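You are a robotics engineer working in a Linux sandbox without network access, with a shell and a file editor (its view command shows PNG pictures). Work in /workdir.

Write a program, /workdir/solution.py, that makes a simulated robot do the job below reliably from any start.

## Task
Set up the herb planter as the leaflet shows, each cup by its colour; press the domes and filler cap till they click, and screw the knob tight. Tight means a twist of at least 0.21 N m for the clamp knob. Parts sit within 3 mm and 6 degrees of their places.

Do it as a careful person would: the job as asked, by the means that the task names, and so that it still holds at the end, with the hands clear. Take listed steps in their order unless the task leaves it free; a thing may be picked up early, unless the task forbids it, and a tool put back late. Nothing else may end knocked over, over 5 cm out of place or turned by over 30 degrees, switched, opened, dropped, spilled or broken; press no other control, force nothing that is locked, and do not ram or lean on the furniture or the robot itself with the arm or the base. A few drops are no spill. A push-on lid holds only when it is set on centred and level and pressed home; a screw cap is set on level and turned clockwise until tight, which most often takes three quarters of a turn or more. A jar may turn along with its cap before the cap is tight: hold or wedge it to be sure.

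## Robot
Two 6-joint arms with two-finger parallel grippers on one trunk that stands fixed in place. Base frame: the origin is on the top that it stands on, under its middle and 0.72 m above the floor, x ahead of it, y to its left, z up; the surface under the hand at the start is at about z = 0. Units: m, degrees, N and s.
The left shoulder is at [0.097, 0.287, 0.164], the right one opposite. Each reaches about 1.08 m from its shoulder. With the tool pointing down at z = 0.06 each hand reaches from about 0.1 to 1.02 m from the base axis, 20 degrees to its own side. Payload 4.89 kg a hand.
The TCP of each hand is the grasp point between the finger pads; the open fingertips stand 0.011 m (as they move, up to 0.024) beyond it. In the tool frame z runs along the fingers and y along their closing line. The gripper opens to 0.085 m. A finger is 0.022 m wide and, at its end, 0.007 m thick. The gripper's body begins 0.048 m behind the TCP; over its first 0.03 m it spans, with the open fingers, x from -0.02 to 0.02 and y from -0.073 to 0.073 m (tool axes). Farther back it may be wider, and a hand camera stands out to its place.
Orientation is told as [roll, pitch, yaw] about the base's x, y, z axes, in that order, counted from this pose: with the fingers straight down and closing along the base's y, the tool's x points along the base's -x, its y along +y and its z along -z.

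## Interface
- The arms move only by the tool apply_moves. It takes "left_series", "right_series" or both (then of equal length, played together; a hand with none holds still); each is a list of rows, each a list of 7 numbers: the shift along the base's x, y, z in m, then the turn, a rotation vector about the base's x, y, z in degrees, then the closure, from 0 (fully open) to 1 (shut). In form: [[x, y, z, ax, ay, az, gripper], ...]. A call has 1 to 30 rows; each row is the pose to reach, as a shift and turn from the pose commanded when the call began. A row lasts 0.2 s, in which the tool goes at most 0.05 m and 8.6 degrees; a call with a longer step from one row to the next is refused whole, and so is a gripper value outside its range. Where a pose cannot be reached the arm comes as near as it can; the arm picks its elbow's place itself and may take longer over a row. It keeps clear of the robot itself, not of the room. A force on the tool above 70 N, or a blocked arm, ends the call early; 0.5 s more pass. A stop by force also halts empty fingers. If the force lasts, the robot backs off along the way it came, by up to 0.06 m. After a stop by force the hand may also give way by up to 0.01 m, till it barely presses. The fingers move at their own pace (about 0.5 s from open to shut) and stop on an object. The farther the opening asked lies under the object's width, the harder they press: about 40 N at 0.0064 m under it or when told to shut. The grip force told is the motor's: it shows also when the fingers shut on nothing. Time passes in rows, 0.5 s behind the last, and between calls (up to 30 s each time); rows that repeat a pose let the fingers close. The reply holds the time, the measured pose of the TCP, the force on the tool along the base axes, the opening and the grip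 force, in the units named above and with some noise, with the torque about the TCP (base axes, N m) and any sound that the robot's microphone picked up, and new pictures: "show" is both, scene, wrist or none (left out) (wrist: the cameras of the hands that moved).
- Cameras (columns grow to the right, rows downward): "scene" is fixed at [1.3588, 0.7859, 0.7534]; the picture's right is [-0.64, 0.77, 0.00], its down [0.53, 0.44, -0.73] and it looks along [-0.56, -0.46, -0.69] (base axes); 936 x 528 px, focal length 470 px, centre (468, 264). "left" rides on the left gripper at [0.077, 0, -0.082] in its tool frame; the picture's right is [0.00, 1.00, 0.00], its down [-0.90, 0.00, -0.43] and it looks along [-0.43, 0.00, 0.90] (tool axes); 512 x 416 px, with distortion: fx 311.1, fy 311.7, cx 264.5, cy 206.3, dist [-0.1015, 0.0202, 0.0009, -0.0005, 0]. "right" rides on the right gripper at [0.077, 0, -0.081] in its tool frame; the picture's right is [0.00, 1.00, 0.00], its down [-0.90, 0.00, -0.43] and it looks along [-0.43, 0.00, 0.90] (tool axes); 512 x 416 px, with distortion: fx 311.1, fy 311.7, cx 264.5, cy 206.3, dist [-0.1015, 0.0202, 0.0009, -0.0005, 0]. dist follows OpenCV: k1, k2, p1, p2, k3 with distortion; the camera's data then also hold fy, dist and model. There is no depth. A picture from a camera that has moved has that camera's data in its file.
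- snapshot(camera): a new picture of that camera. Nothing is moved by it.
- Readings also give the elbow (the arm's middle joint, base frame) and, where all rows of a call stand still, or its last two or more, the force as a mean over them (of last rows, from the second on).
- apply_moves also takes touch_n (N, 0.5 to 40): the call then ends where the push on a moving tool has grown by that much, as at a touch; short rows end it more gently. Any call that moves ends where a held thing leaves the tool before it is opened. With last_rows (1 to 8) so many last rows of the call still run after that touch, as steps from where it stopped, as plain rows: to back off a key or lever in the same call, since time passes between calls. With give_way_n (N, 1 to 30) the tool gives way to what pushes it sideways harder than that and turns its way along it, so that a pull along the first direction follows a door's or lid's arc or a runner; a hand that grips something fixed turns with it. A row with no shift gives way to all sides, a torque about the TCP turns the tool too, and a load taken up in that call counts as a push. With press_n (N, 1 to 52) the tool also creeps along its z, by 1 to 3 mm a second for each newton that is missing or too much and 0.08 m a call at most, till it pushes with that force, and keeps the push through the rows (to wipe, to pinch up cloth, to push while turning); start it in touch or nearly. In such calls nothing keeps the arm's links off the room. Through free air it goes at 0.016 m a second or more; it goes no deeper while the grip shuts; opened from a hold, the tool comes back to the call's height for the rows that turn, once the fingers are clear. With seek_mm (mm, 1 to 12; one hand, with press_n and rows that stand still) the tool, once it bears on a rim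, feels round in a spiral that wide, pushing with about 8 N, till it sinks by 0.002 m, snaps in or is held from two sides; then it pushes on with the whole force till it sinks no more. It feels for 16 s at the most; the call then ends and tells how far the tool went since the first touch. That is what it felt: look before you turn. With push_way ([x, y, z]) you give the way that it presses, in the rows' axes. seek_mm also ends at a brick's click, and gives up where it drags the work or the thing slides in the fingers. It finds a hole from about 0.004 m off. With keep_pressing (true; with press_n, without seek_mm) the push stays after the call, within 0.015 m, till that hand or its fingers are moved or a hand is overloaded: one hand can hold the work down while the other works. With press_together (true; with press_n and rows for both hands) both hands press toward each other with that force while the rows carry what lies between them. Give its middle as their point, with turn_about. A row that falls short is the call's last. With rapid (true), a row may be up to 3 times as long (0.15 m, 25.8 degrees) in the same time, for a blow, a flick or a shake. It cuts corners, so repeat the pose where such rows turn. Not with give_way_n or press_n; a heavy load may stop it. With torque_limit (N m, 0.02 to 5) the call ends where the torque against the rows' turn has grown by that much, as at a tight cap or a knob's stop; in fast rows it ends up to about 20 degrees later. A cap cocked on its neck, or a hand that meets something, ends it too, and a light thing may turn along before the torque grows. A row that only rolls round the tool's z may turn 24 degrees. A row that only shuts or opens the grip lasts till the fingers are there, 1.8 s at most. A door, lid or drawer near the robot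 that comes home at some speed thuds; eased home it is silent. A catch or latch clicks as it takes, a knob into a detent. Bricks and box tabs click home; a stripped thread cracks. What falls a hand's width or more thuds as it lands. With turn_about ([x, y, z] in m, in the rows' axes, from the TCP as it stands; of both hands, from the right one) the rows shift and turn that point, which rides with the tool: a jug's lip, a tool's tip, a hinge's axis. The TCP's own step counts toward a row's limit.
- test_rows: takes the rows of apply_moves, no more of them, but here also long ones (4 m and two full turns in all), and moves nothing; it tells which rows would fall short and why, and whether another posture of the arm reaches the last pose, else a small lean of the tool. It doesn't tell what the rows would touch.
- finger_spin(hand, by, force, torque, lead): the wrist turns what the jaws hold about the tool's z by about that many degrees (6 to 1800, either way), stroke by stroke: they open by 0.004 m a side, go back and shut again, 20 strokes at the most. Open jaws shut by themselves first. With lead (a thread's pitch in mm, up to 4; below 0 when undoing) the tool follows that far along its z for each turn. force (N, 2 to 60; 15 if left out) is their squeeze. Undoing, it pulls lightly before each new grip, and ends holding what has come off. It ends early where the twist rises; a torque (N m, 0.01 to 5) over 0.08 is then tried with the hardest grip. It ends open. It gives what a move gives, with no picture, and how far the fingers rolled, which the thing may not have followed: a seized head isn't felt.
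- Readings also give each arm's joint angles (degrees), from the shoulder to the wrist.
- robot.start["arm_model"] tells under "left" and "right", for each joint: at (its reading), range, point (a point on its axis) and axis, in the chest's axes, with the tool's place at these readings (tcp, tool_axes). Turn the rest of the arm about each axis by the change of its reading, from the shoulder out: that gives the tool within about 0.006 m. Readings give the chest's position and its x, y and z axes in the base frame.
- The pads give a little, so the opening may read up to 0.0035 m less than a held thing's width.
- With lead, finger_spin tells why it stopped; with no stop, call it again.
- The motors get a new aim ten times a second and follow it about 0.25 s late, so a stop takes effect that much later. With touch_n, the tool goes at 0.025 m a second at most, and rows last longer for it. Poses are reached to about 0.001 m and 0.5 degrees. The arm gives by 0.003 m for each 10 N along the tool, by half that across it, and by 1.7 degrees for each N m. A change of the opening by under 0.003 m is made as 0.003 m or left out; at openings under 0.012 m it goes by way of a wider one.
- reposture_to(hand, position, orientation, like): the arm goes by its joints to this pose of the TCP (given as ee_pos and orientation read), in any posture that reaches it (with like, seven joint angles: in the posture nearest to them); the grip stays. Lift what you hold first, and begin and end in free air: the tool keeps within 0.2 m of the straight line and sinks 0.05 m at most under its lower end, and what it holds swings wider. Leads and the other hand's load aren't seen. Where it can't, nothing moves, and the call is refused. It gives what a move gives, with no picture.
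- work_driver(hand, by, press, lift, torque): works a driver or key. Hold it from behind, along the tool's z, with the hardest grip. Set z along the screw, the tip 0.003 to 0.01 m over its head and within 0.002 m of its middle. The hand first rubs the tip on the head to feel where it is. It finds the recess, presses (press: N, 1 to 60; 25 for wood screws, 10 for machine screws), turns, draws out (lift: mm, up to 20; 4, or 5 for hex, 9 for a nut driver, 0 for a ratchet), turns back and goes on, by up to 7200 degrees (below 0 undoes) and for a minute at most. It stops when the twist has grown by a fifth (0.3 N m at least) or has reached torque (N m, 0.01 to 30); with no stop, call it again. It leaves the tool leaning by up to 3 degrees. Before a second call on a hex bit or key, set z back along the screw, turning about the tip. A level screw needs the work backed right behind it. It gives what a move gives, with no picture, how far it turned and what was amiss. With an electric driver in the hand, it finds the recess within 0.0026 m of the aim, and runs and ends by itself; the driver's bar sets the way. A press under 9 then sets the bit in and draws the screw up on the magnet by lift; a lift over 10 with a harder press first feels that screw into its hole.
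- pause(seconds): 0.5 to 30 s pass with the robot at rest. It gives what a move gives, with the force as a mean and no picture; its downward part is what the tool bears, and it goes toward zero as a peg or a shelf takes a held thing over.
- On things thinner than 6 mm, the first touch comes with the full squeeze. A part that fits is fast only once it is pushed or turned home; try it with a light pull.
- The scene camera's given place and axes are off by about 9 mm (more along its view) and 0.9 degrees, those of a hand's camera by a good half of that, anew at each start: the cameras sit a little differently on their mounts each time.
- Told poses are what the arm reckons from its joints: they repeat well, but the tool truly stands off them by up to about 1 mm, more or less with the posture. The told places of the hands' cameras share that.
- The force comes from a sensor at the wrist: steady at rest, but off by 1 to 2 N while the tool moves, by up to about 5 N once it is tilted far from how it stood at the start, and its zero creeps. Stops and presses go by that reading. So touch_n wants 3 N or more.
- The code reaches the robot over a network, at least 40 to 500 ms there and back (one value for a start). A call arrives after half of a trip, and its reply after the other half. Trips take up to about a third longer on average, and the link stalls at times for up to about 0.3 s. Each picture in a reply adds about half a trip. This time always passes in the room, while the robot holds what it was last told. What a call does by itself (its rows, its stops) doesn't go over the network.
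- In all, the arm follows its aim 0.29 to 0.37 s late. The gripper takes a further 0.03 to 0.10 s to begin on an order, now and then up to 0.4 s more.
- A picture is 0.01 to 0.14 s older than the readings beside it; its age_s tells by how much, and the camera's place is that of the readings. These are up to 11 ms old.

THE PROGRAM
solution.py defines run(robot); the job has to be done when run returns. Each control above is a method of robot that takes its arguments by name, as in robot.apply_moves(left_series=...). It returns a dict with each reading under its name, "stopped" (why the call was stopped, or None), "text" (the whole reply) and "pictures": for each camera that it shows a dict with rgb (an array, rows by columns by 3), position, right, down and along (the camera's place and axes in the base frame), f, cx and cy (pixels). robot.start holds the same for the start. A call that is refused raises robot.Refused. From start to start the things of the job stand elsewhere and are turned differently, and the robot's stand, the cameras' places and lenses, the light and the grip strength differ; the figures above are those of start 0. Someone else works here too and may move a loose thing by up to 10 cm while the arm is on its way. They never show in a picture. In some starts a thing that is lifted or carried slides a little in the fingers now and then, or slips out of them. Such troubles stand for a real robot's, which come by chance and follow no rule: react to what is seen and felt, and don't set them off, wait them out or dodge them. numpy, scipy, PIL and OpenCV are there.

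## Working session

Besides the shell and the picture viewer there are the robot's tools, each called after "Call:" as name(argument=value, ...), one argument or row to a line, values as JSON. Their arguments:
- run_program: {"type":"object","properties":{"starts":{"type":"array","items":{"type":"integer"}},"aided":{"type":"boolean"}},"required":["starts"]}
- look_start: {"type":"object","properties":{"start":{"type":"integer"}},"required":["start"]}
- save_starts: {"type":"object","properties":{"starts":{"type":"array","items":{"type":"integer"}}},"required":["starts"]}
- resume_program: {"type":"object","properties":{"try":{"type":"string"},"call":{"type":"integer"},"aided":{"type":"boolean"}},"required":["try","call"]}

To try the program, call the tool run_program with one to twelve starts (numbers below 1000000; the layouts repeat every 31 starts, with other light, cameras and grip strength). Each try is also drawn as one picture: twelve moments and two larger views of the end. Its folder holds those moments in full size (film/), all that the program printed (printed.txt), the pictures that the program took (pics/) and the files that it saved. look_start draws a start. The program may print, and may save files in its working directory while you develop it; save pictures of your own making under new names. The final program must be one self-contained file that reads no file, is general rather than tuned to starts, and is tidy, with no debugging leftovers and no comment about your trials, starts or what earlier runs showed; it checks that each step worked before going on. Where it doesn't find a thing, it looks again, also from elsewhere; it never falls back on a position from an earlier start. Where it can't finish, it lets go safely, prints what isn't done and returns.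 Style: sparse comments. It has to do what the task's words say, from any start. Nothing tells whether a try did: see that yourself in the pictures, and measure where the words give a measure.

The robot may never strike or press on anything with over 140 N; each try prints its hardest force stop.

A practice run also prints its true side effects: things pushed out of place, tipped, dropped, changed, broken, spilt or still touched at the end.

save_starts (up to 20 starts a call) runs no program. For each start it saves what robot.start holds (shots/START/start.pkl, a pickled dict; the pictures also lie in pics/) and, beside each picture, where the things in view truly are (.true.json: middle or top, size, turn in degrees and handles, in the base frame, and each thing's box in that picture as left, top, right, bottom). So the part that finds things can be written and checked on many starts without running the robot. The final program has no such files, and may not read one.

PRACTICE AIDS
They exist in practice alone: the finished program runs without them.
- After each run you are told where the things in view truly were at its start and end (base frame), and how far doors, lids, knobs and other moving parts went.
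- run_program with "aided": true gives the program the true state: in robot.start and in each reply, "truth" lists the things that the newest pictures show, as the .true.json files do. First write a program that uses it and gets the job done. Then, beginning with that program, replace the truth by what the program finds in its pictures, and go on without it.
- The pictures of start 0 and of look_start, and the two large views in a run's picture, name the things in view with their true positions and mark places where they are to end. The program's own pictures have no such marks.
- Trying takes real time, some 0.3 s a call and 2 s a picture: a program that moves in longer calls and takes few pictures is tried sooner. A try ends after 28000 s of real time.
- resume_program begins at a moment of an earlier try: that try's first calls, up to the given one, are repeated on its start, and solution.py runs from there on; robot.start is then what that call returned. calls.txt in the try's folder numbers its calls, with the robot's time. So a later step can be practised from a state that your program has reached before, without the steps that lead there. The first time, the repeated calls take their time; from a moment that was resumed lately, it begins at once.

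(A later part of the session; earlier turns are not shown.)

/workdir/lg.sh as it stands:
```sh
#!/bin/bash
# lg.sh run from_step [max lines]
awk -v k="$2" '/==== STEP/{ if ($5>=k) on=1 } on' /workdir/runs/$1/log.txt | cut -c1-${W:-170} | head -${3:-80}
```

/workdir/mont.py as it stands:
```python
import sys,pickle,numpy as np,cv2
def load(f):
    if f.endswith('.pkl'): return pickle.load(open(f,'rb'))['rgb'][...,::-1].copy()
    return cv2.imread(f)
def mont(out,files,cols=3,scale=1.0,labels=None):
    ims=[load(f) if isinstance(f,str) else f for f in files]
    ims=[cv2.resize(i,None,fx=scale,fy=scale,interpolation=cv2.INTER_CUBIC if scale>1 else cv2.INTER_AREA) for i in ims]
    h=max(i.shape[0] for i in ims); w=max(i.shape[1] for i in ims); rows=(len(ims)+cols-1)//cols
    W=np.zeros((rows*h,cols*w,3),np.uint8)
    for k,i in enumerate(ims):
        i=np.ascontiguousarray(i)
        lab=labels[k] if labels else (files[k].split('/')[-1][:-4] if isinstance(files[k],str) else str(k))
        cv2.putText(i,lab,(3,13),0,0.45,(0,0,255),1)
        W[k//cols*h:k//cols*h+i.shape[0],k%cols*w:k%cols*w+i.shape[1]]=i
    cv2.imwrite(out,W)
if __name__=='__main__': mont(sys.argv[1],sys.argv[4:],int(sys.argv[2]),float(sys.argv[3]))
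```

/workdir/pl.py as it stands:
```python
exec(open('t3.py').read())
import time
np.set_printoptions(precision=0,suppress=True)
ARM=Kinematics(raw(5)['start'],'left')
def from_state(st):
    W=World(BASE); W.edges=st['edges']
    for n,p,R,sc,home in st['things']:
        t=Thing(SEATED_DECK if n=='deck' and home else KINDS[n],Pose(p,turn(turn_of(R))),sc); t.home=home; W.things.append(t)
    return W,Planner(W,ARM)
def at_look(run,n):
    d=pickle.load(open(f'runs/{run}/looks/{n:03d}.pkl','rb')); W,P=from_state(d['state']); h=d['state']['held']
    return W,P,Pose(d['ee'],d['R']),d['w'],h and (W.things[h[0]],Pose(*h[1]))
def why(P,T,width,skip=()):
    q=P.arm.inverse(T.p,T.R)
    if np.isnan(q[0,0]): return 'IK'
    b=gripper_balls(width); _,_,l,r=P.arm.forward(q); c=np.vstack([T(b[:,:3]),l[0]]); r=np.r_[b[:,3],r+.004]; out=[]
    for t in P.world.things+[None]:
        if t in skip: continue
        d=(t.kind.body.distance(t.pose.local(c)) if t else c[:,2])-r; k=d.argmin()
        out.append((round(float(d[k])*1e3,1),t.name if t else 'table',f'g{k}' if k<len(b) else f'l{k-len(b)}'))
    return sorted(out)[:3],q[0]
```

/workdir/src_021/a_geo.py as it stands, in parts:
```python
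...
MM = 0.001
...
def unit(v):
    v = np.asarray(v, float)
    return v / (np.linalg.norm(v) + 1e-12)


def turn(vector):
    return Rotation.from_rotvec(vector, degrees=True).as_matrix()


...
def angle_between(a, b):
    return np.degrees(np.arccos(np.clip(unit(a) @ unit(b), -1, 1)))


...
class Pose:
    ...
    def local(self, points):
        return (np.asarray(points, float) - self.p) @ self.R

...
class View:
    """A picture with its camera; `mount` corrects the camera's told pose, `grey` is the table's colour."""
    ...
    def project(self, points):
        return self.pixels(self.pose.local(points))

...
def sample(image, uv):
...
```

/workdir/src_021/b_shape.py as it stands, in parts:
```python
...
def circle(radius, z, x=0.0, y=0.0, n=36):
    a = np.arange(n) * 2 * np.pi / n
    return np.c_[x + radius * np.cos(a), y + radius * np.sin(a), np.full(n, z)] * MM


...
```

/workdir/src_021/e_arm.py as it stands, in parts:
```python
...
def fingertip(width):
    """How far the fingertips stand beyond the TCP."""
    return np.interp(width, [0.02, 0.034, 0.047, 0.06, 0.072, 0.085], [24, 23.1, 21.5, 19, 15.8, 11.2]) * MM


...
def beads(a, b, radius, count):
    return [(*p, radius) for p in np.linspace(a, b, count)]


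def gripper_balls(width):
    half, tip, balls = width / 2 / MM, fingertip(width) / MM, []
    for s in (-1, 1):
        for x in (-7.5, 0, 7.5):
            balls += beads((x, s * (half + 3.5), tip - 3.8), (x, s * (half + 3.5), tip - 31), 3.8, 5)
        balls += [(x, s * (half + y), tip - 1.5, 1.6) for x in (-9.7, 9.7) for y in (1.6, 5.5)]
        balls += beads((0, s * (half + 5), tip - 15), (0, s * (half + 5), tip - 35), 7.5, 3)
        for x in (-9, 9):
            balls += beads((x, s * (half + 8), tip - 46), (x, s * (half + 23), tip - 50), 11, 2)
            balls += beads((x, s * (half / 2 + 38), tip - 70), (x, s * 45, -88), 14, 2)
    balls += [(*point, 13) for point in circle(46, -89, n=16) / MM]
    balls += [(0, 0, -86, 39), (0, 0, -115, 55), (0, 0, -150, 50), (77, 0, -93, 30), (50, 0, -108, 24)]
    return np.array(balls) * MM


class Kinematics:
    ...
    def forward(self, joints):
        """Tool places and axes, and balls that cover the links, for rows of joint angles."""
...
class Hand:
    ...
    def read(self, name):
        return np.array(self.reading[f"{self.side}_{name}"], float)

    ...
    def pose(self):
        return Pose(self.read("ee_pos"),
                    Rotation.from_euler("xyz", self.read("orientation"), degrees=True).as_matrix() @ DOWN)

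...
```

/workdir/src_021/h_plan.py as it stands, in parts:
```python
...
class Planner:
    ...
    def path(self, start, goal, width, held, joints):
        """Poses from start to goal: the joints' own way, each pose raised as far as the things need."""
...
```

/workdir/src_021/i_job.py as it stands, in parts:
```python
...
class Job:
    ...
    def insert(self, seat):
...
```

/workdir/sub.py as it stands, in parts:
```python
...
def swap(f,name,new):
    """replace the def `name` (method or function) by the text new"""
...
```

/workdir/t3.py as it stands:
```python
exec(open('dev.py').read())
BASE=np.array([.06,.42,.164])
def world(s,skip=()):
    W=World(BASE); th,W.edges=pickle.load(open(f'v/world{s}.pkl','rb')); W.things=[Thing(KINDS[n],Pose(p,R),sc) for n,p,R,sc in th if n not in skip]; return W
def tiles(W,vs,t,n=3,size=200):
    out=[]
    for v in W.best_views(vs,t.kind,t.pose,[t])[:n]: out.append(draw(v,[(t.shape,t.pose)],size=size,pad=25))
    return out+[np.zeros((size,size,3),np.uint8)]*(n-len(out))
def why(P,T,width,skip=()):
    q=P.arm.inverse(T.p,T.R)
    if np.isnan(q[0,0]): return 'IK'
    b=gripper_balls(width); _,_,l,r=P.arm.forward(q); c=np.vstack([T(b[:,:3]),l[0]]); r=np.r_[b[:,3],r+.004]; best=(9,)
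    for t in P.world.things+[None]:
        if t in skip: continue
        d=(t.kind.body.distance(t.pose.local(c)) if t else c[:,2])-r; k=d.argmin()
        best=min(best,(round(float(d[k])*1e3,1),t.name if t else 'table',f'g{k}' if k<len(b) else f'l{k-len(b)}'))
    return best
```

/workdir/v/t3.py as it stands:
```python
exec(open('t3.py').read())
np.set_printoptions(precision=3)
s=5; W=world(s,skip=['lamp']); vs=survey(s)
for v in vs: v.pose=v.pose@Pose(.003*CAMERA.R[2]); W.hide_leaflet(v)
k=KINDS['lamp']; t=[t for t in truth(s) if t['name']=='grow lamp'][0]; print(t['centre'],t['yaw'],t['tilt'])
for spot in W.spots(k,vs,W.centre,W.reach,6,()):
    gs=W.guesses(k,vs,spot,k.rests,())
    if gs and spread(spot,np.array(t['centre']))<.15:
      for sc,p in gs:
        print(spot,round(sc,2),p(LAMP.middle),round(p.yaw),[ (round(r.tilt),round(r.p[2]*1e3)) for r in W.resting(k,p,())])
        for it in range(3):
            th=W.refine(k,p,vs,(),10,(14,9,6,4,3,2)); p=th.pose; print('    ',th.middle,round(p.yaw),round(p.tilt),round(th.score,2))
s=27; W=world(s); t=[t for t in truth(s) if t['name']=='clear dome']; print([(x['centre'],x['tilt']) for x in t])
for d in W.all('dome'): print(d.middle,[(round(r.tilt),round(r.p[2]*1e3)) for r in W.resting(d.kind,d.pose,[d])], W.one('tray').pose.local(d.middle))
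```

```bash
cd /workdir && cat dev.py | head -30; cat > v/t95.py <<'EOF'
exec(open('pl.py').read())
shots=pickle.load(open('runs/022_start236/shots.pkl','rb'))
ims=[];lab=[]
for k in map(int,sys.argv[2:]):
    pic,p,R,w,q=shots[k]; v=View(pic); T=Pose(p,R); z=2.0
    im=cv2.resize(np.clip(255*(pic['rgb']/255.)**.6,0,255).astype(np.uint8),None,fx=z,fy=z,interpolation=cv2.INTER_CUBIC)
    b=gripper_balls(w); _,_,l,r=ARM.forward(q)
    for C,Rr,col in ((T(b[:,:3]),b[:,3],(255,0,0)),(l[0],r,(0,200,0))):
        m=np.zeros(im.shape[:2],np.uint8)
        for c,rad in zip(C,Rr):
            d=unit(c-v.pose.p); a=unit(np.cross(d,[.3,.2,1])); bb=np.cross(d,a); t=np.linspace(0,2*np.pi,24)[:,None]
            P=c+rad*(np.cos(t)*a+np.sin(t)*bb)
            if v.pose.local(P)[:,2].min()>.05: cv2.fillConvexPoly(m,np.int32(v.project(P)*z),1)
        if sys.argv[1]=='1': cv2.drawContours(im,cv2.findContours(m,cv2.RETR_LIST,cv2.CHAIN_APPROX_NONE)[0],-1,col,1)
    ims.append(im[:720,260:800]); lab.append(str(k))
mont('v/m.png',ims,3,1,lab)
EOF
python v/t95.py 1 0 3 6 9 2 14
```

```text
import glob,pickle,json,sys,os
for f in sorted(glob.glob('/workdir/src/*.py')): exec(compile(open(f).read(),f,'exec'))
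def note(*a): print(*a)
from mont import mont,load
np.set_printoptions(precision=4,suppress=True,linewidth=160)
def rough_mask(v):
    m=np.ones(v.clear.shape,np.uint8)
    cv2.fillPoly(m,[np.array([[0,416],[0,385],[50,362],[100,295],[135,272],[150,310],[85,416]]),np.array([[512,416],[512,385],[460,345],[405,275],[375,275],[365,310],[430,416]])],0)
    m[:2]=0;m[-2:]=0;m[:,:2]=0;m[:,-2:]=0
    v.clear=m; return v
def V(f,mount=None): return rough_mask(View(pickle.load(open(f,'rb')),mount))
def draw(v,items,zoom=3,crop=True,pad=12,size=None):
    im=v.rgb[...,::-1].astype(np.uint8); uvs=[]
    for shape,pose in items:
        i,o=shape.visible(pose.local(v.pose.p)); uvs.append((v.project(pose(shape.points[i])),o))
    al=np.vstack([u for u,o in uvs]) if uvs else None
    if crop:
        lo=np.clip(al.min(0)-pad,0,np.array(im.shape[1::-1])-20).astype(int); hi=np.clip(al.max(0)+pad,lo+20,im.shape[1::-1]).astype(int)
    else: lo=np.zeros(2,int); hi=np.array(im.shape[1::-1])
    if size: zoom=size/max(hi-lo)
    im=cv2.resize(im[lo[1]:hi[1],lo[0]:hi[0]],None,fx=zoom,fy=zoom,interpolation=cv2.INTER_CUBIC)
    for uv,o in uvs:
        for p,q in zip((uv-lo+.5)*zoom-.5,o): cv2.circle(im,(int(p[0]*16),int(p[1]*16)),12,(255,255,0) if q else (255,0,255),-1,cv2.LINE_AA,4)
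    return im
def ortho(v,pose,z,xr,yr,res=.25):
    xs=np.arange(xr[0],xr[1],res); ys=np.arange(yr[1],yr[0],-res)
    P=np.stack([*np.meshgrid(xs,ys),np.full((len(ys),len(xs)),z)],-1)*MM
    im=sample(v.rgb,v.project(pose(P)))[...,::-1].clip(0,255).astype(np.uint8).copy()
    for x in range(int(np.ceil(xr[0]/10))*10,int(xr[1]),10):
        u=int((x-xr[0])/res); cv2.line(im,(u,0),(u,6),(0,255,255)); 
```

View /workdir/v/m.png

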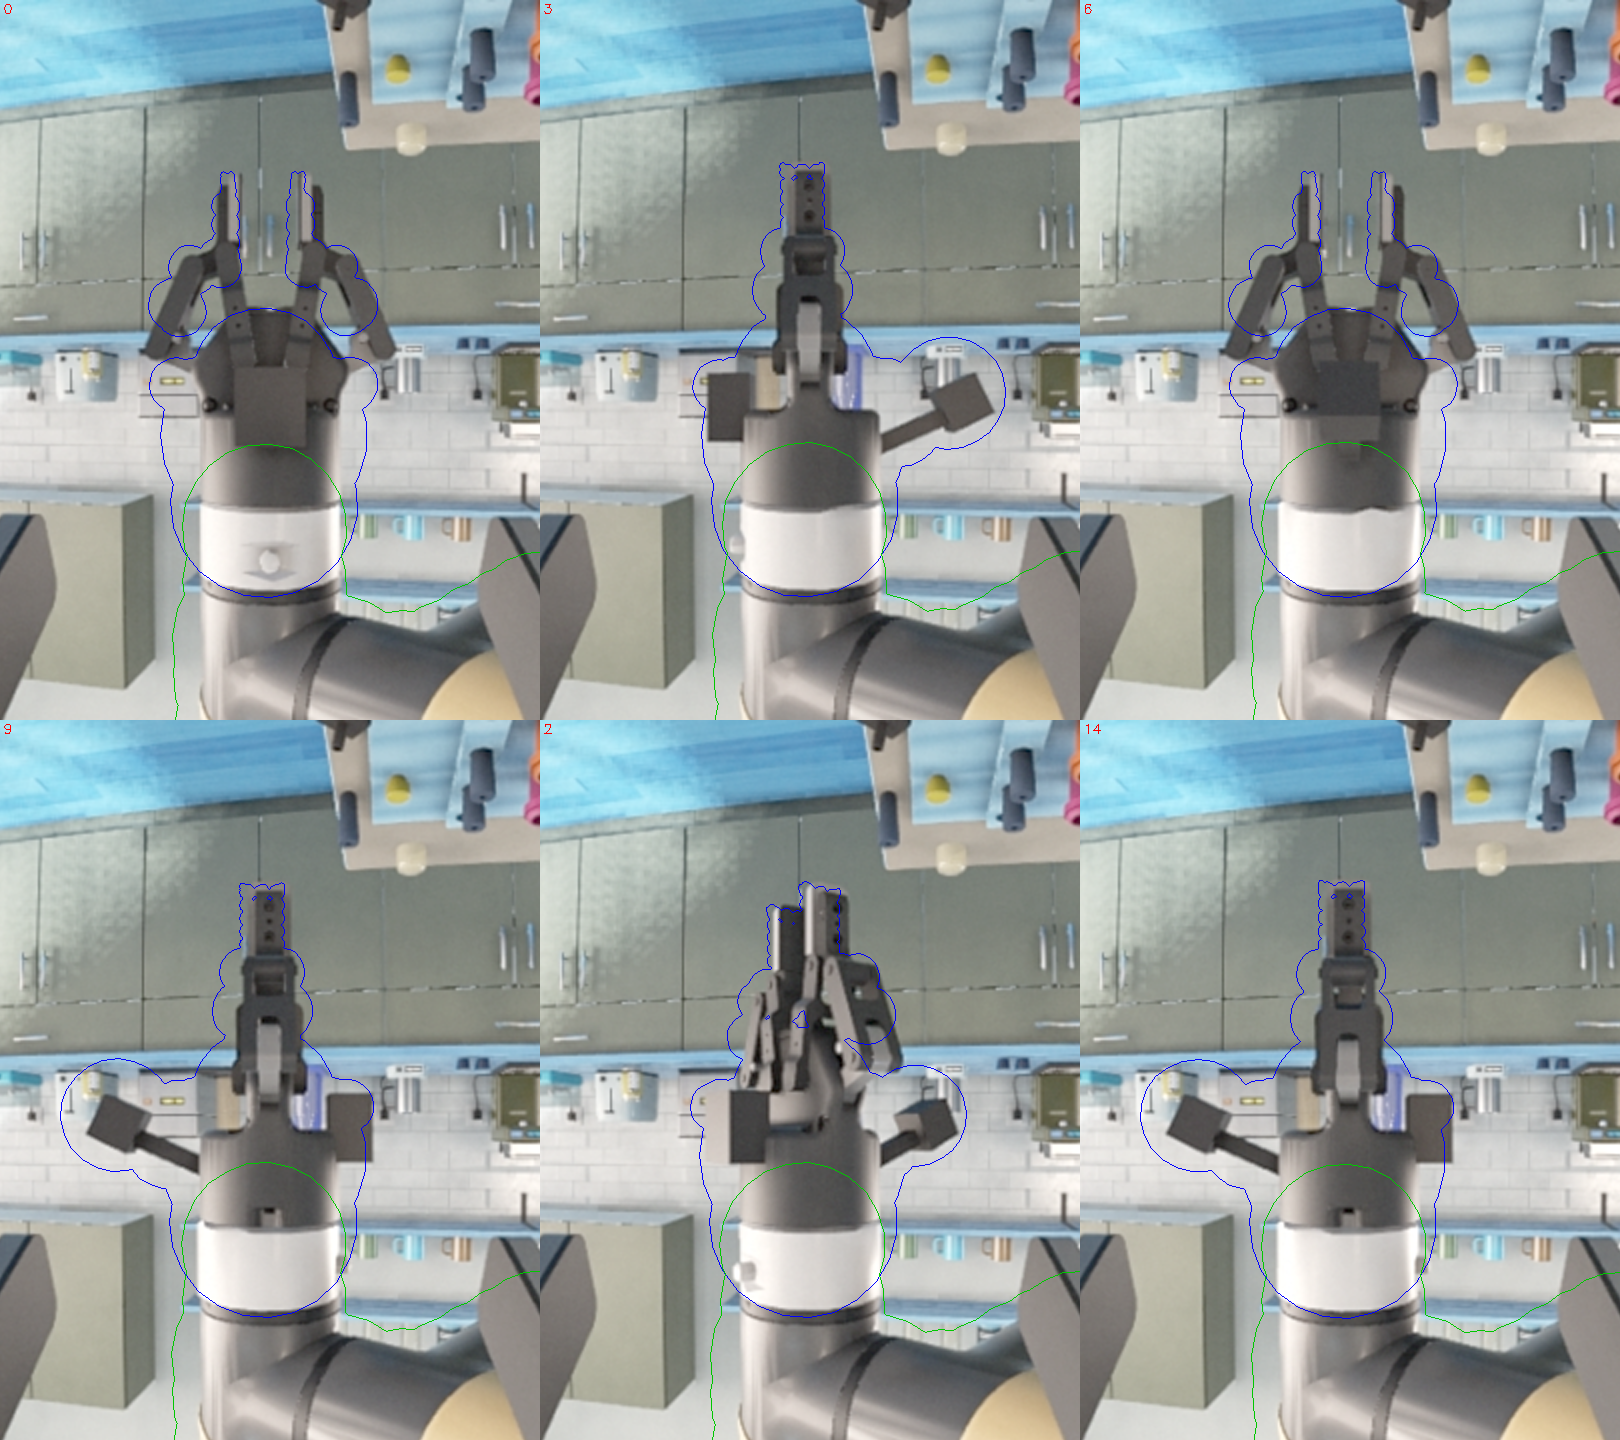

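```bash
cd /workdir && cat > v/t96.py <<'EOF'
exec(open('pl.py').read())
shots=pickle.load(open('runs/022_start236/shots.pkl','rb'))
ims=[];lab=[]
for k,ax,off in ((0,1,0),(12,1,0),(3,0,0)):
    pic,p,R,w,q=shots[k]; v=View(pic); T=Pose(p,R); res=.28
    v.pose=v.pose@Pose(R=turn([0,-.42,0]))
    us=np.arange(-80,80 if ax else 105,res); zs=np.arange(30,-190,-res); U,Zs=np.meshgrid(us,zs)
    P=np.zeros(U.shape+(3,)); P[...,ax]=U; P[...,2]=Zs
    im=(255*(sample(v.rgb,v.project(T(P*MM)))/255.).clip(0,1)**.6)[...,::-1].astype(np.uint8).copy()
    px=lambda u,z:(int((u-us[0])/res),int((zs[0]-z)/res))
    for u in range(-80,101,10):
        for z in range(-180,31,10): cv2.circle(im,px(u,z),1+(u%50==0 and z%50==0)*2,(0,0,255),-1)
    b=gripper_balls(w); m=np.zeros(im.shape[:2],np.uint8); eye=T.local(v.pose.p)
    for c in b:
        s=eye[1-ax]/(eye[1-ax]-c[1-ax]); q=(eye+(c[:3]-eye)*s)/MM; cv2.circle(m,px(q[ax],q[2]),int(c[3]*s/MM/res),1,-1)
    cv2.drawContours(im,cv2.findContours(m,cv2.RETR_LIST,cv2.CHAIN_APPROX_NONE)[0],-1,(255,0,0),1)
    ims.append(im); lab.append(f'{w*1e3:.0f}'); print(eye/MM,fingertip(w)/MM)
cv2.imwrite('v/m.png',np.hstack(ims))
EOF
python v/t96.py
```

```text
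[-331.   -1. -102.] 23.357142857142858
[-198.  268.  -99.] 19.0
[   2. -331. -102.] 23.357142857142858
```

View /workdir/v/m.png

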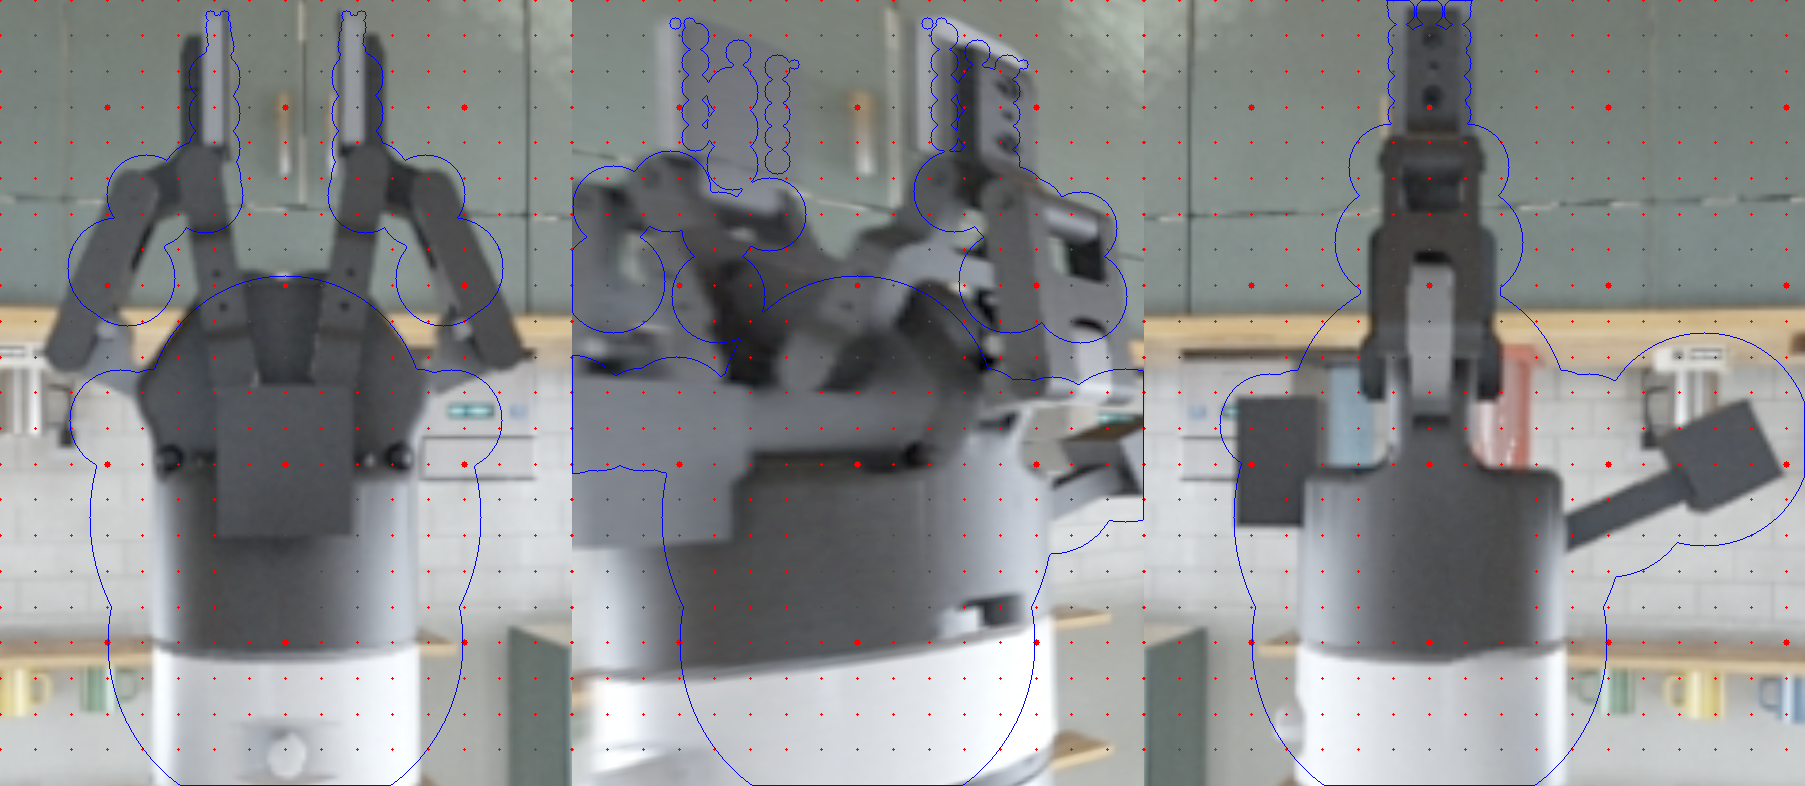

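```bash
cd /workdir && python - <<'EOF'
import sys; sys.path.insert(0,'/workdir'); from sub import *
swap('e','gripper_balls','''def gripper_balls(width):
    """Balls that cover the fingers, the body, the camera and the box across from it."""
    half, tip, balls = width / 2 / MM, fingertip(width) / MM, [(0, 0, -84, 39), (80, 0, -96, 25), (50, 0, -112, 15)]
    for s in (-1, 1):
        for x in (-7.5, 0, 7.5):
            balls += beads((x, s * (half + 3.5), tip - 3.8), (x, s * (half + 3.5), tip - 31), 3.8, 5)
        balls += [(x, s * (half + y), tip - 1.5, 1.6) for x in (-9.7, 9.7) for y in (1.6, 5.5)]
        balls += beads((0, s * (half + 5), tip - 15), (0, s * (half + 5), tip - 35), 7.5, 3)
        for x in (-8, 8):
            balls.append((x, s * (half + 8), tip - 46, 11))
            balls += beads((x, s * (half + 23), tip - 50), (x, s * (57 + half / 10), -68 - half / 2), 11, 5)
        balls += beads((-44, s * 9, -88), (-44, s * 9, -110), 10, 3) + [(0, s * 32, -85, 14)]
    balls += [(*point, 10) for point in circle(29, -109, n=12) / MM] + beads((0, 0, -125), (0, 0, -150), 40, 2)
    return np.array(balls) * MM
''')
EOF
python v/t96.py; W=130 ./lg.sh 021_start214 15 14; W=130 ./lg.sh 021_start222 15 8; grep -c "resting \[\]" runs/019*/log.txt runs/021*/log.txt | grep -v ":0"; grep -h -B1 -A4 "grip cap.*False" runs/019*/log.txt | cut -c1-120 | head -20
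```

```text
[-331.   -1. -102.] 23.357142857142858
[-198.  268.  -99.] 19.0
[   2. -331. -102.] 23.357142857142858
403 881s ==== STEP 15 cap cpu 66
405 885s sight cap [-0.3  0.4  0.1] tilt 90 score 0.84
407 888s sight cap [ 0.7 -0.3 -0. ] tilt 90 score 0.86
410 897s grip cap tilt 8 direct False w 27.5/27.8 [ 0.  -0.5  0.8] [-0.2 -0.3 -0.9] 39.0
411 899s resting [148]
413 903s hold cap [-0.2 -0.  -0.1] 0.1 0.75 [-0.2 -0.  -0.4] 1.4 0.81
415 908s stopped touch
415 908s aside cap [745.2 286.1  13.9] tilt 90 tool 8 [ 0.2  0.  -0.1]
419 915s sight cap [-1.2  1.3  0.1] tilt 90 score 0.77
421 918s sight cap [-0.   0.1  0. ] tilt 90 score 0.83
424 927s grip cap tilt 30 direct False w 27.5/27.8 [-0.3 -0.2  0.3] [-2.3 -1.7  1.5] 39.0
425 929s resting []
427 932s hold cap [-0.2  0.1  0. ] -0.1 0.69 [-0.6  0.5  0.6] -0.5 0.76
429 937s stopped touch
429 789s ==== STEP 15 cap cpu 75
431 794s sight cap [-0.3 -0.2 -0. ] tilt 90 score 0.84
433 798s sight cap [0.  0.2 0. ] tilt 90 score 0.88
436 806s grip cap tilt 0 direct False w 27.1/27.8 [ 0.1 -0.1 -0.3] [-0.1  0.1  0.4] 40.0
437 807s resting [252, 249, 174, 265, 257, 265, 263, 268]
439 813s hold cap [-0.2  0.1 -0.2] 0.1 0.77 [-0.   0.1 -0.5] 0.9 0.80
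441 817s stopped touch
441 817s aside cap [746.8 455.3  21.9] tilt 90 tool 0 [0.  0.4 0. ]
runs/019_start207/log.txt:23
runs/021_start214/log.txt:17
runs/021_start222/log.txt:17
376 701s sight cap [ 0. -0. -0.] tilt 90 score 0.86
379 708s grip cap tilt 0 direct False w 27.1/27.8 [0.5 0.2 0.4] [ 1.   0.  -0.6] 34.8
380 710s resting [254, 256, 252, 254, 262, 171, 263]
383 722s hold cap [-0.4  0.1 -0.2] 0.1 0.69 [-0.8  0.2 -0. ] 1.4 0.78
385 726s stopped touch
385 726s aside cap [640.8 590.5  13.9] tilt 90 tool 0 [-0.2 -0.4 -0.2]
--
391 735s sight cap [0.  0.2 0. ] tilt 90 score 0.82
394 742s grip cap tilt 38 direct False w 28.1/27.8 [ 0.3 -0.4 -0.6] [-1.  -0.9  0.1] 34.8
395 744s resting [0]
398 752s hold cap [0.1 0.  0.2] -0.1 0.53 [-0.7 -0.1  1.3] -1.8 0.74
400 756s aside cap [734.8 455.2   8. ] tilt 0 tool 51 [ 1.8  0.1 -0.2]
404 762s sight cap [-0.8 -2.7  0.2] tilt 0 score 0.78
```

View /workdir/v/m.png

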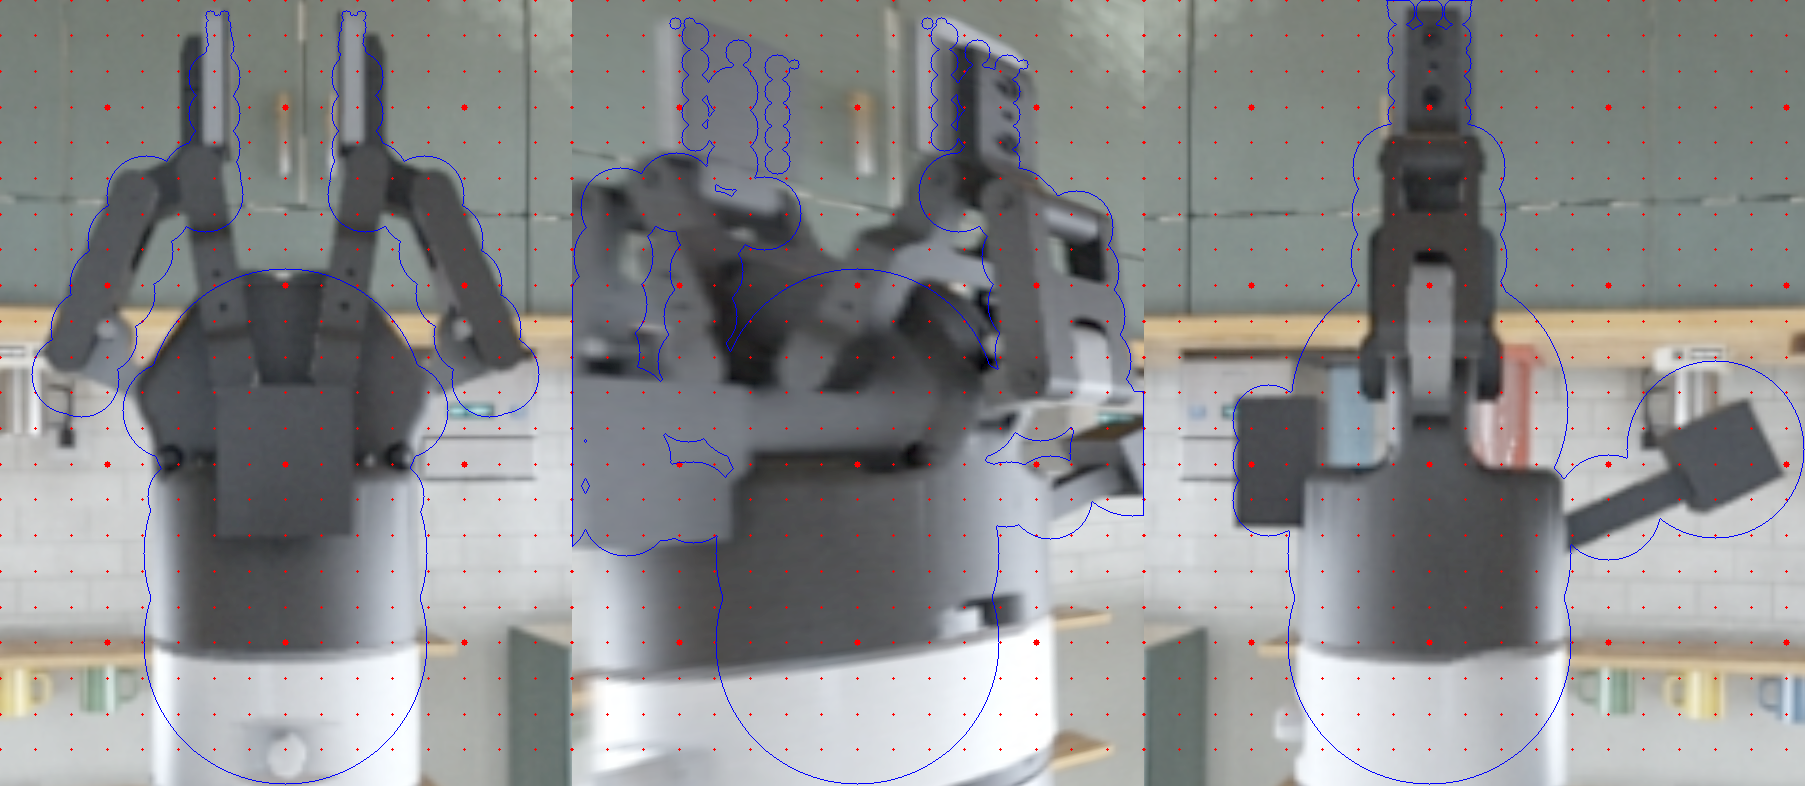

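```bash
cd /workdir && cat > v/t97.py <<'EOF'
exec(open('pl.py').read())
for run,n in (('021_start214',427),):
    W,P,T,w,(t,hold)=at_look(run,n); b=gripper_balls(w+.012); z=hold.local(b[:,:3])[:,2]-b[:,3]; print(angle_between(hold.axis,-Z), z.min()/MM, b[z.argmin()]/MM)
EOF
python v/t97.py; grep -B2 "resting \[\]" runs/019_start207/log.txt | head -4 | cut -c1-120; W=150 ./lg.sh 021_start236 15 22; grep -h "MISHAP\|STEP" runs/021_start213/log.txt | cut -c1-100
```

```text
60.00000000006615 -19.647927204566923 [ 80.   0. -96.  25.]
826 1422s sight dome [-0.   0.1  0. ] tilt 90 score 0.69
829 1429s grip dome tilt 30 direct False w 41.6/42.8 [ 0.1 -0.1 -0.3] [-0.8  1.9  0.4] 9.6
830 1431s resting []
--
510 1080s ==== STEP 15 cap cpu 115
512 1084s sight cap [ 0.7 -0.4  0.1] tilt 0 score 0.83
514 1087s sight cap [-0.1  0.1  0. ] tilt 0 score 0.90
517 1095s grip cap tilt 8 direct True w 28.0/27.8 [-0.4  0.1  0.2] [0.1 1.3 0.6] 38.8
520 1102s hold cap [ 0.  -0.1  0. ] 0.0 0.29 [-0.2 -0.7 -0. ] -0.1 0.46
520 1102s hold search cap 41 [-4.6 -0.5 -1.4] -21.2 0.66
520 1102s anchor deck [ 0.7  1.1 -0. ] 0.80 0.12
520 1102s anchor tank [ 0.3 -0.1 -0. ] 0.44 0.08
520 1102s MISHAP advance Mishap the cap has slid in the fingers 
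521 1104s stopped touch
526 1112s sight cap [  3.7  -5.6 -35.1] tilt 90 score 0.51
526 1112s track deck 0.10 [(array([-32.7, -44.5,   0. ]), 0, 0.8)]
526 1112s MISHAP advance NoWay  
527 1117s make_way None
529 1130s track cap 0.49 [(array([-0.6,  0. ,  0.3]), 18, 0.52)]
529 1130s sight cap [2.6 2.  0. ] tilt 90 score 0.49
529 1130s MISHAP advance NoWay  
530 1136s make_way None
532 1149s sight cap [ 0.1  0.1 -0. ] tilt 90 score 0.51
532 1149s MISHAP advance NoWay  
533 1155s make_way None
535 1167s sight cap [-0.3  0.2 -1.9] tilt 0 score 0.51
30 45s ==== STEP 0 pump cpu 30
65 135s ==== STEP 1 deck cpu 34
88 178s ==== STEP 2 blue cpu 36
95 191s MISHAP advance Mishap the blue isn't gripped well 
116 229s ==== STEP 3 orange cpu 39
139 268s ==== STEP 4 yellow cpu 40
161 304s ==== STEP 5 purple cpu 42
181 338s ==== STEP 6 pellet cpu 43
201 372s ==== STEP 7 pellet cpu 45
223 407s ==== STEP 8 pellet cpu 46
244 441s ==== STEP 9 pellet cpu 48
263 475s ==== STEP 10 dome cpu 50
289 522s ==== STEP 11 dome cpu 51
314 568s ==== STEP 12 dome cpu 53
340 613s ==== STEP 13 dome cpu 54
378 682s ==== STEP 14 stick cpu 57
400 722s ==== STEP 15 cap cpu 59
466 813s MISHAP advance Mishap the cap doesn't go in 
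527 891s MISHAP advance Mishap the cap doesn't go in 
601 983s MISHAP advance Mishap the cap doesn't go in 
616 1010s MISHAP advance Mishap the cap isn't gripped well 
692 1111s MISHAP advance Mishap the cap doesn't go in 
758 1194s MISHAP advance Mishap the cap doesn't go in 
823 1277s MISHAP advance Mishap the cap doesn't go in 
830 1290s ==== STEP 15 cap cpu 71
874 1361s ==== STEP 15.5 knob cpu 74
889 1389s ==== STEP 15.5 lamp cpu 76
889 1389s ==== STEP 16 post cpu 76
910 1430s ==== STEP 17 lamp cpu 78
928 1465s ==== STEP 18 knob cpu 79
```

```bash
cd /workdir && grep -v "stopped touch" runs/021_start213/log.txt | awk '$1>=400 && $1<=875' | awk '/down cap/{c++; if(c>3) next} !/down cap/{c=0} {print}' | cut -c1-140; python pk.py 400 4 021_start213:402,404,410,413,470,473,604,612:cap
```

```text
400 722s confirm stick [ 0.2  0.2 -0.1] tilt 0.3 yaw -0.0 0.78
400 722s ==== STEP 15 cap cpu 59
402 727s sight cap [-2.1  0.1  0. ] tilt 0 score 0.65
404 730s sight cap [ 1.   0.6 -0. ] tilt 0 score 0.75
407 737s grip cap tilt 0 direct True w 27.9/27.8 [-0.  -0.5  0.3] [0.  0.3 0.2] 36.0
410 742s hold cap [-0.1 -0.  -0.1] -0.0 0.57 [ 0.3 -0.1 -0.8] 0.4 0.59
410 742s anchor deck [-0.5 -0.1 -0.1] -0.02 0.79
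413 745s hold cap [ 0. -0. -0.] -0.0 0.57 [ 0.4 -0.  -0.8] -0.3 0.60
413 745s anchor deck [ 0.1 -0.1 -0.1] -0.05 0.78
415 749s down cap left 8.3 [-0.1 -0.2] [-0.1  0.4  0.4] [-9.  3.  0.] 36.0
418 753s down cap left 8.6 [1.2 0. ] [-0.2  0.7  0.6] [-10.   0.   1.] 35.4
424 760s down cap left 8.6 [-0.9  1.4] [0.  0.8 0.1] [-15.   3.   0.] 36.1
466 813s MISHAP advance Mishap the cap doesn't go in 
469 818s hold cap [0.1 0.  0. ] 0.0 0.61 [ 0.5  0.  -0.4] 0.1 0.63
469 818s anchor deck [ 0.1  0.1 -0.2] 0.01 0.81
472 820s hold cap [ 0. -0. -0.] -0.0 0.62 [ 0.3 -0.1 -0.5] -0.2 0.63
472 820s anchor deck [-0.1 -0.1 -0.2] -0.03 0.79
477 827s down cap left 8.7 [0.3 0.7] [-0.3  0.2  0.3] [-5. -3. -2.] 35.8
480 831s down cap left 8.5 [1.  0.1] [0.  0.8 0.5] [-6.  3.  0.] 36.2
486 839s down cap left 8.2 [-0.8  0.4] [-0.6  0.2  0.4] [-7.  0.  0.] 35.6
527 891s MISHAP advance Mishap the cap doesn't go in 
530 896s hold cap [ 0.1 -0.  -0. ] 0.0 0.60 [ 0.6 -0.  -0.5] 0.6 0.62
530 896s anchor deck [-0.   0.1 -0.3] 0.03 0.80
533 898s hold cap [-0.1  0.1 -0.1] -0.0 0.59 [ 0.2  0.1 -0.8] -0.4 0.62
533 898s anchor deck [ 0.4  0.2 -0.1] -0.00 0.79
538 905s down cap left 8.5 [-0.3 -0.4] [-0.9  0.8  0.4] [ -8. -12.   0.] 35.9
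544 912s down cap left 8.8 [0.9 0.2] [ 0.  -0.4  0.3] [4. 0. 0.] 35.5
550 920s down cap left 8.7 [-0.9  1.5] [0.3 0.2 0.1] [-4.  7.  0.] 35.8
601 983s MISHAP advance Mishap the cap doesn't go in 
602 986s resting [0]
604 988s hold cap [ 0. -0. -0.] -0.0 0.62 [ 0.3 -0.1 -0.6] -0.4 0.64
606 992s aside cap [735.  355.1   0. ] tilt 0 tool 0 [-0.1 -0.3  0.4]
610 998s sight cap [ 1.4  0.8 -0.4] tilt 0 score 0.64
612 1001s sight cap [-0.1  0.5 -0. ] tilt 0 score 0.68
616 1010s grip cap tilt 0 direct True w 30.9/27.8 [ 0.1 -0.3  0.3] [0.3 0.4 0.9] 35.3
616 1010s MISHAP advance Mishap the cap isn't gripped well 
620 1015s sight cap [-0.1 -1.   0. ] tilt 0 score 0.69
622 1018s sight cap [ 0.7  0.9 -0. ] tilt 0 score 0.66
626 1027s grip cap tilt 0 direct True w 25.5/27.8 [ 0.1 -0.3  1.3] [-0.4  0.1  2.9] 36.4
629 1032s hold cap [ 0. -0.  0.] 0.0 0.17 [-2.2 -0.1 -0.8] -1.1 0.28
629 1032s hold search cap 41 [-24.8  -0.2  -2.3] -87.7 0.36
629 1032s anchor deck [ 0.   0.1 -0.1] -0.03 0.78
632 1035s hold cap [ 0. -0.  0.] 0.0 0.33 [-0.  -0.2  0.2] -0.1 0.32
632 1035s hold search cap 41 [ 3.6 -0.1  7.8] 17.3 0.40
632 1035s anchor deck [ 0.  -0.1 -0.1] -0.00 0.79
634 1039s down cap left 6.2 [0.1 0.3] [0.3 0.7 0.8] [-7.  5.  0.] 35.3
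640 1046s down cap left 7.1 [ 1.7 -0.3] [0.1 0.6 0.4] [-5.  4.  0.] 35.9
645 1053s down cap left 6.3 [-0.7  0.9] [0.1 0.3 0.5] [ 1. -4.  0.] 36.0
692 1111s MISHAP advance Mishap the cap doesn't go in 
695 1116s hold cap [ 0. -0.  0.] -0.0 0.34 [ 0.1 -0.1 -0.1] -0.1 0.34
695 1116s hold search cap 41 [-21.4  -0.2  -2.6] -86.0 0.36
695 1116s anchor deck [ 0.1  0.3 -0. ] -0.02 0.78
698 1119s hold cap [-0.1 -0.  -0. ] -0.0 0.30 [-0.1 -0.2 -0.2] -0.1 0.31
698 1119s hold search cap 41 [ 3.9 -0.   7.9] 18.0 0.43
698 1119s anchor deck [ 0.2 -0.3 -0.2] -0.01 0.84
703 1126s down cap left 6.4 [-0.3  0. ] [0.5 0.1 0.4] [1. 5. 2.] 35.1
709 1133s down cap left 7.3 [ 1.7 -0.3] [0.  0.5 0.5] [-4.  0.  0.] 35.8
712 1137s down cap left 6.2 [-0.6  1.3] [0.1 0.7 0.7] [-4. -3.  0.] 35.9
758 1194s MISHAP advance Mishap the cap doesn't go in 
761 1199s hold cap [ 0.3 -0.   0.2] 0.1 0.27 [ 0.5 -0.1  0.2] -0.2 0.33
761 1199s hold search cap 41 [ 0.5 -0.1  0.2] -0.2 0.33
761 1199s anchor deck [-0.4 -0.2 -0.2] 0.02 0.79
764 1202s hold cap [-0.1 -0.  -0. ] -0.0 0.28 [-0.7  0.2 -0.5] 0.1 0.35
764 1202s hold search cap 41 [4.  0.  7.9] 17.9 0.41
764 1202s anchor deck [ 0.2  0.2 -0.2] -0.05 0.80
766 1206s down cap left 7.1 [0.2 0.2] [0.4 0.5 0.7] [-4.  4.  1.] 36.0
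770 1211s down cap left 7.5 [ 1.7 -0.5] [-0.3  0.6  0.6] [-5. -3.  0.] 35.9
774 1216s down cap left 7.2 [-0.7  0.8] [0.  0.8 0.5] [-5. -9.  1.] 35.8
823 1277s MISHAP advance Mishap the cap doesn't go in 
824 1280s resting [0]
826 1282s hold cap [ 0.1 -0.   0.1] 0.0 0.17 [ 0.5 -0.1  0.4] -0.1 0.27
826 1282s hold search cap 41 [-17.9   0.   -7.5] -103.7 0.34
828 1287s aside cap [735.  355.1   0. ] tilt 0 tool 1 [-0.1 -0.3  1.3]
830 1290s ==== STEP 15 cap cpu 71
832 1292s track cap 0.04 [(array([-21.7,  -4.7,   0.6]), 90, 0.83)]
832 1292s sight cap [-21.7  -4.7   0.6] tilt 90 score 0.83
834 1296s sight cap [-0.1  0.4  0.1] tilt 90 score 0.86
837 1303s grip cap tilt 45 direct False w 27.9/27.8 [0.1 0.4 0.1] [-1.9  0.6  0.6] 35.8
838 1305s resting [0]
840 1309s hold cap [-0.3 -0.1 -0.1] 0.2 0.58 [-0.6 -0.1  0.5] 2.1 0.74
842 1313s aside cap [735.  330.1   0. ] tilt 0 tool 45 [0.4 0.2 0. ]
846 1320s sight cap [-0.2  0.9 -0.1] tilt 0 score 0.83
848 1322s sight cap [ 0.1 -0.2 -0. ] tilt 0 score 0.90
854 1332s grip cap tilt 0 direct True w 27.5/27.8 [-0.1  0.4  0.4] [0.  0.6 0.9] 35.7
857 1336s hold cap [0.3 0.  0.3] 0.1 0.58 [0.7 0.  0.5] 2.6 0.66
857 1336s anchor deck [ 0.1 -0.5 -0.3] 0.07 0.71
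860 1338s hold cap [-0.1 -0.  -0.1] -0.0 0.64 [-0.  -0.  -0.1] 0.4 0.64
860 1338s anchor deck [-0.2 -0.2 -0.2] 0.00 0.66
865 1347s down cap left 1.5 [-0.9 -0.4] [-0.4  0.3  0.9] [-2. -9. -1.] 35.7
868 1349s confirm cap [-0.8 -0.6  0.2] tilt 0.1 yaw 0.0 0.72
872 1358s top left [0.6 0.4 0.8] [0.4 0.5 0.7]
873 1360s heard: snap
873 1360s press 30 left [ 0.6  0.7 -0.4] heard: snap [-5.5 -0.2 29.6]
874 1361s ==== STEP 15.5 knob cpu 74
```

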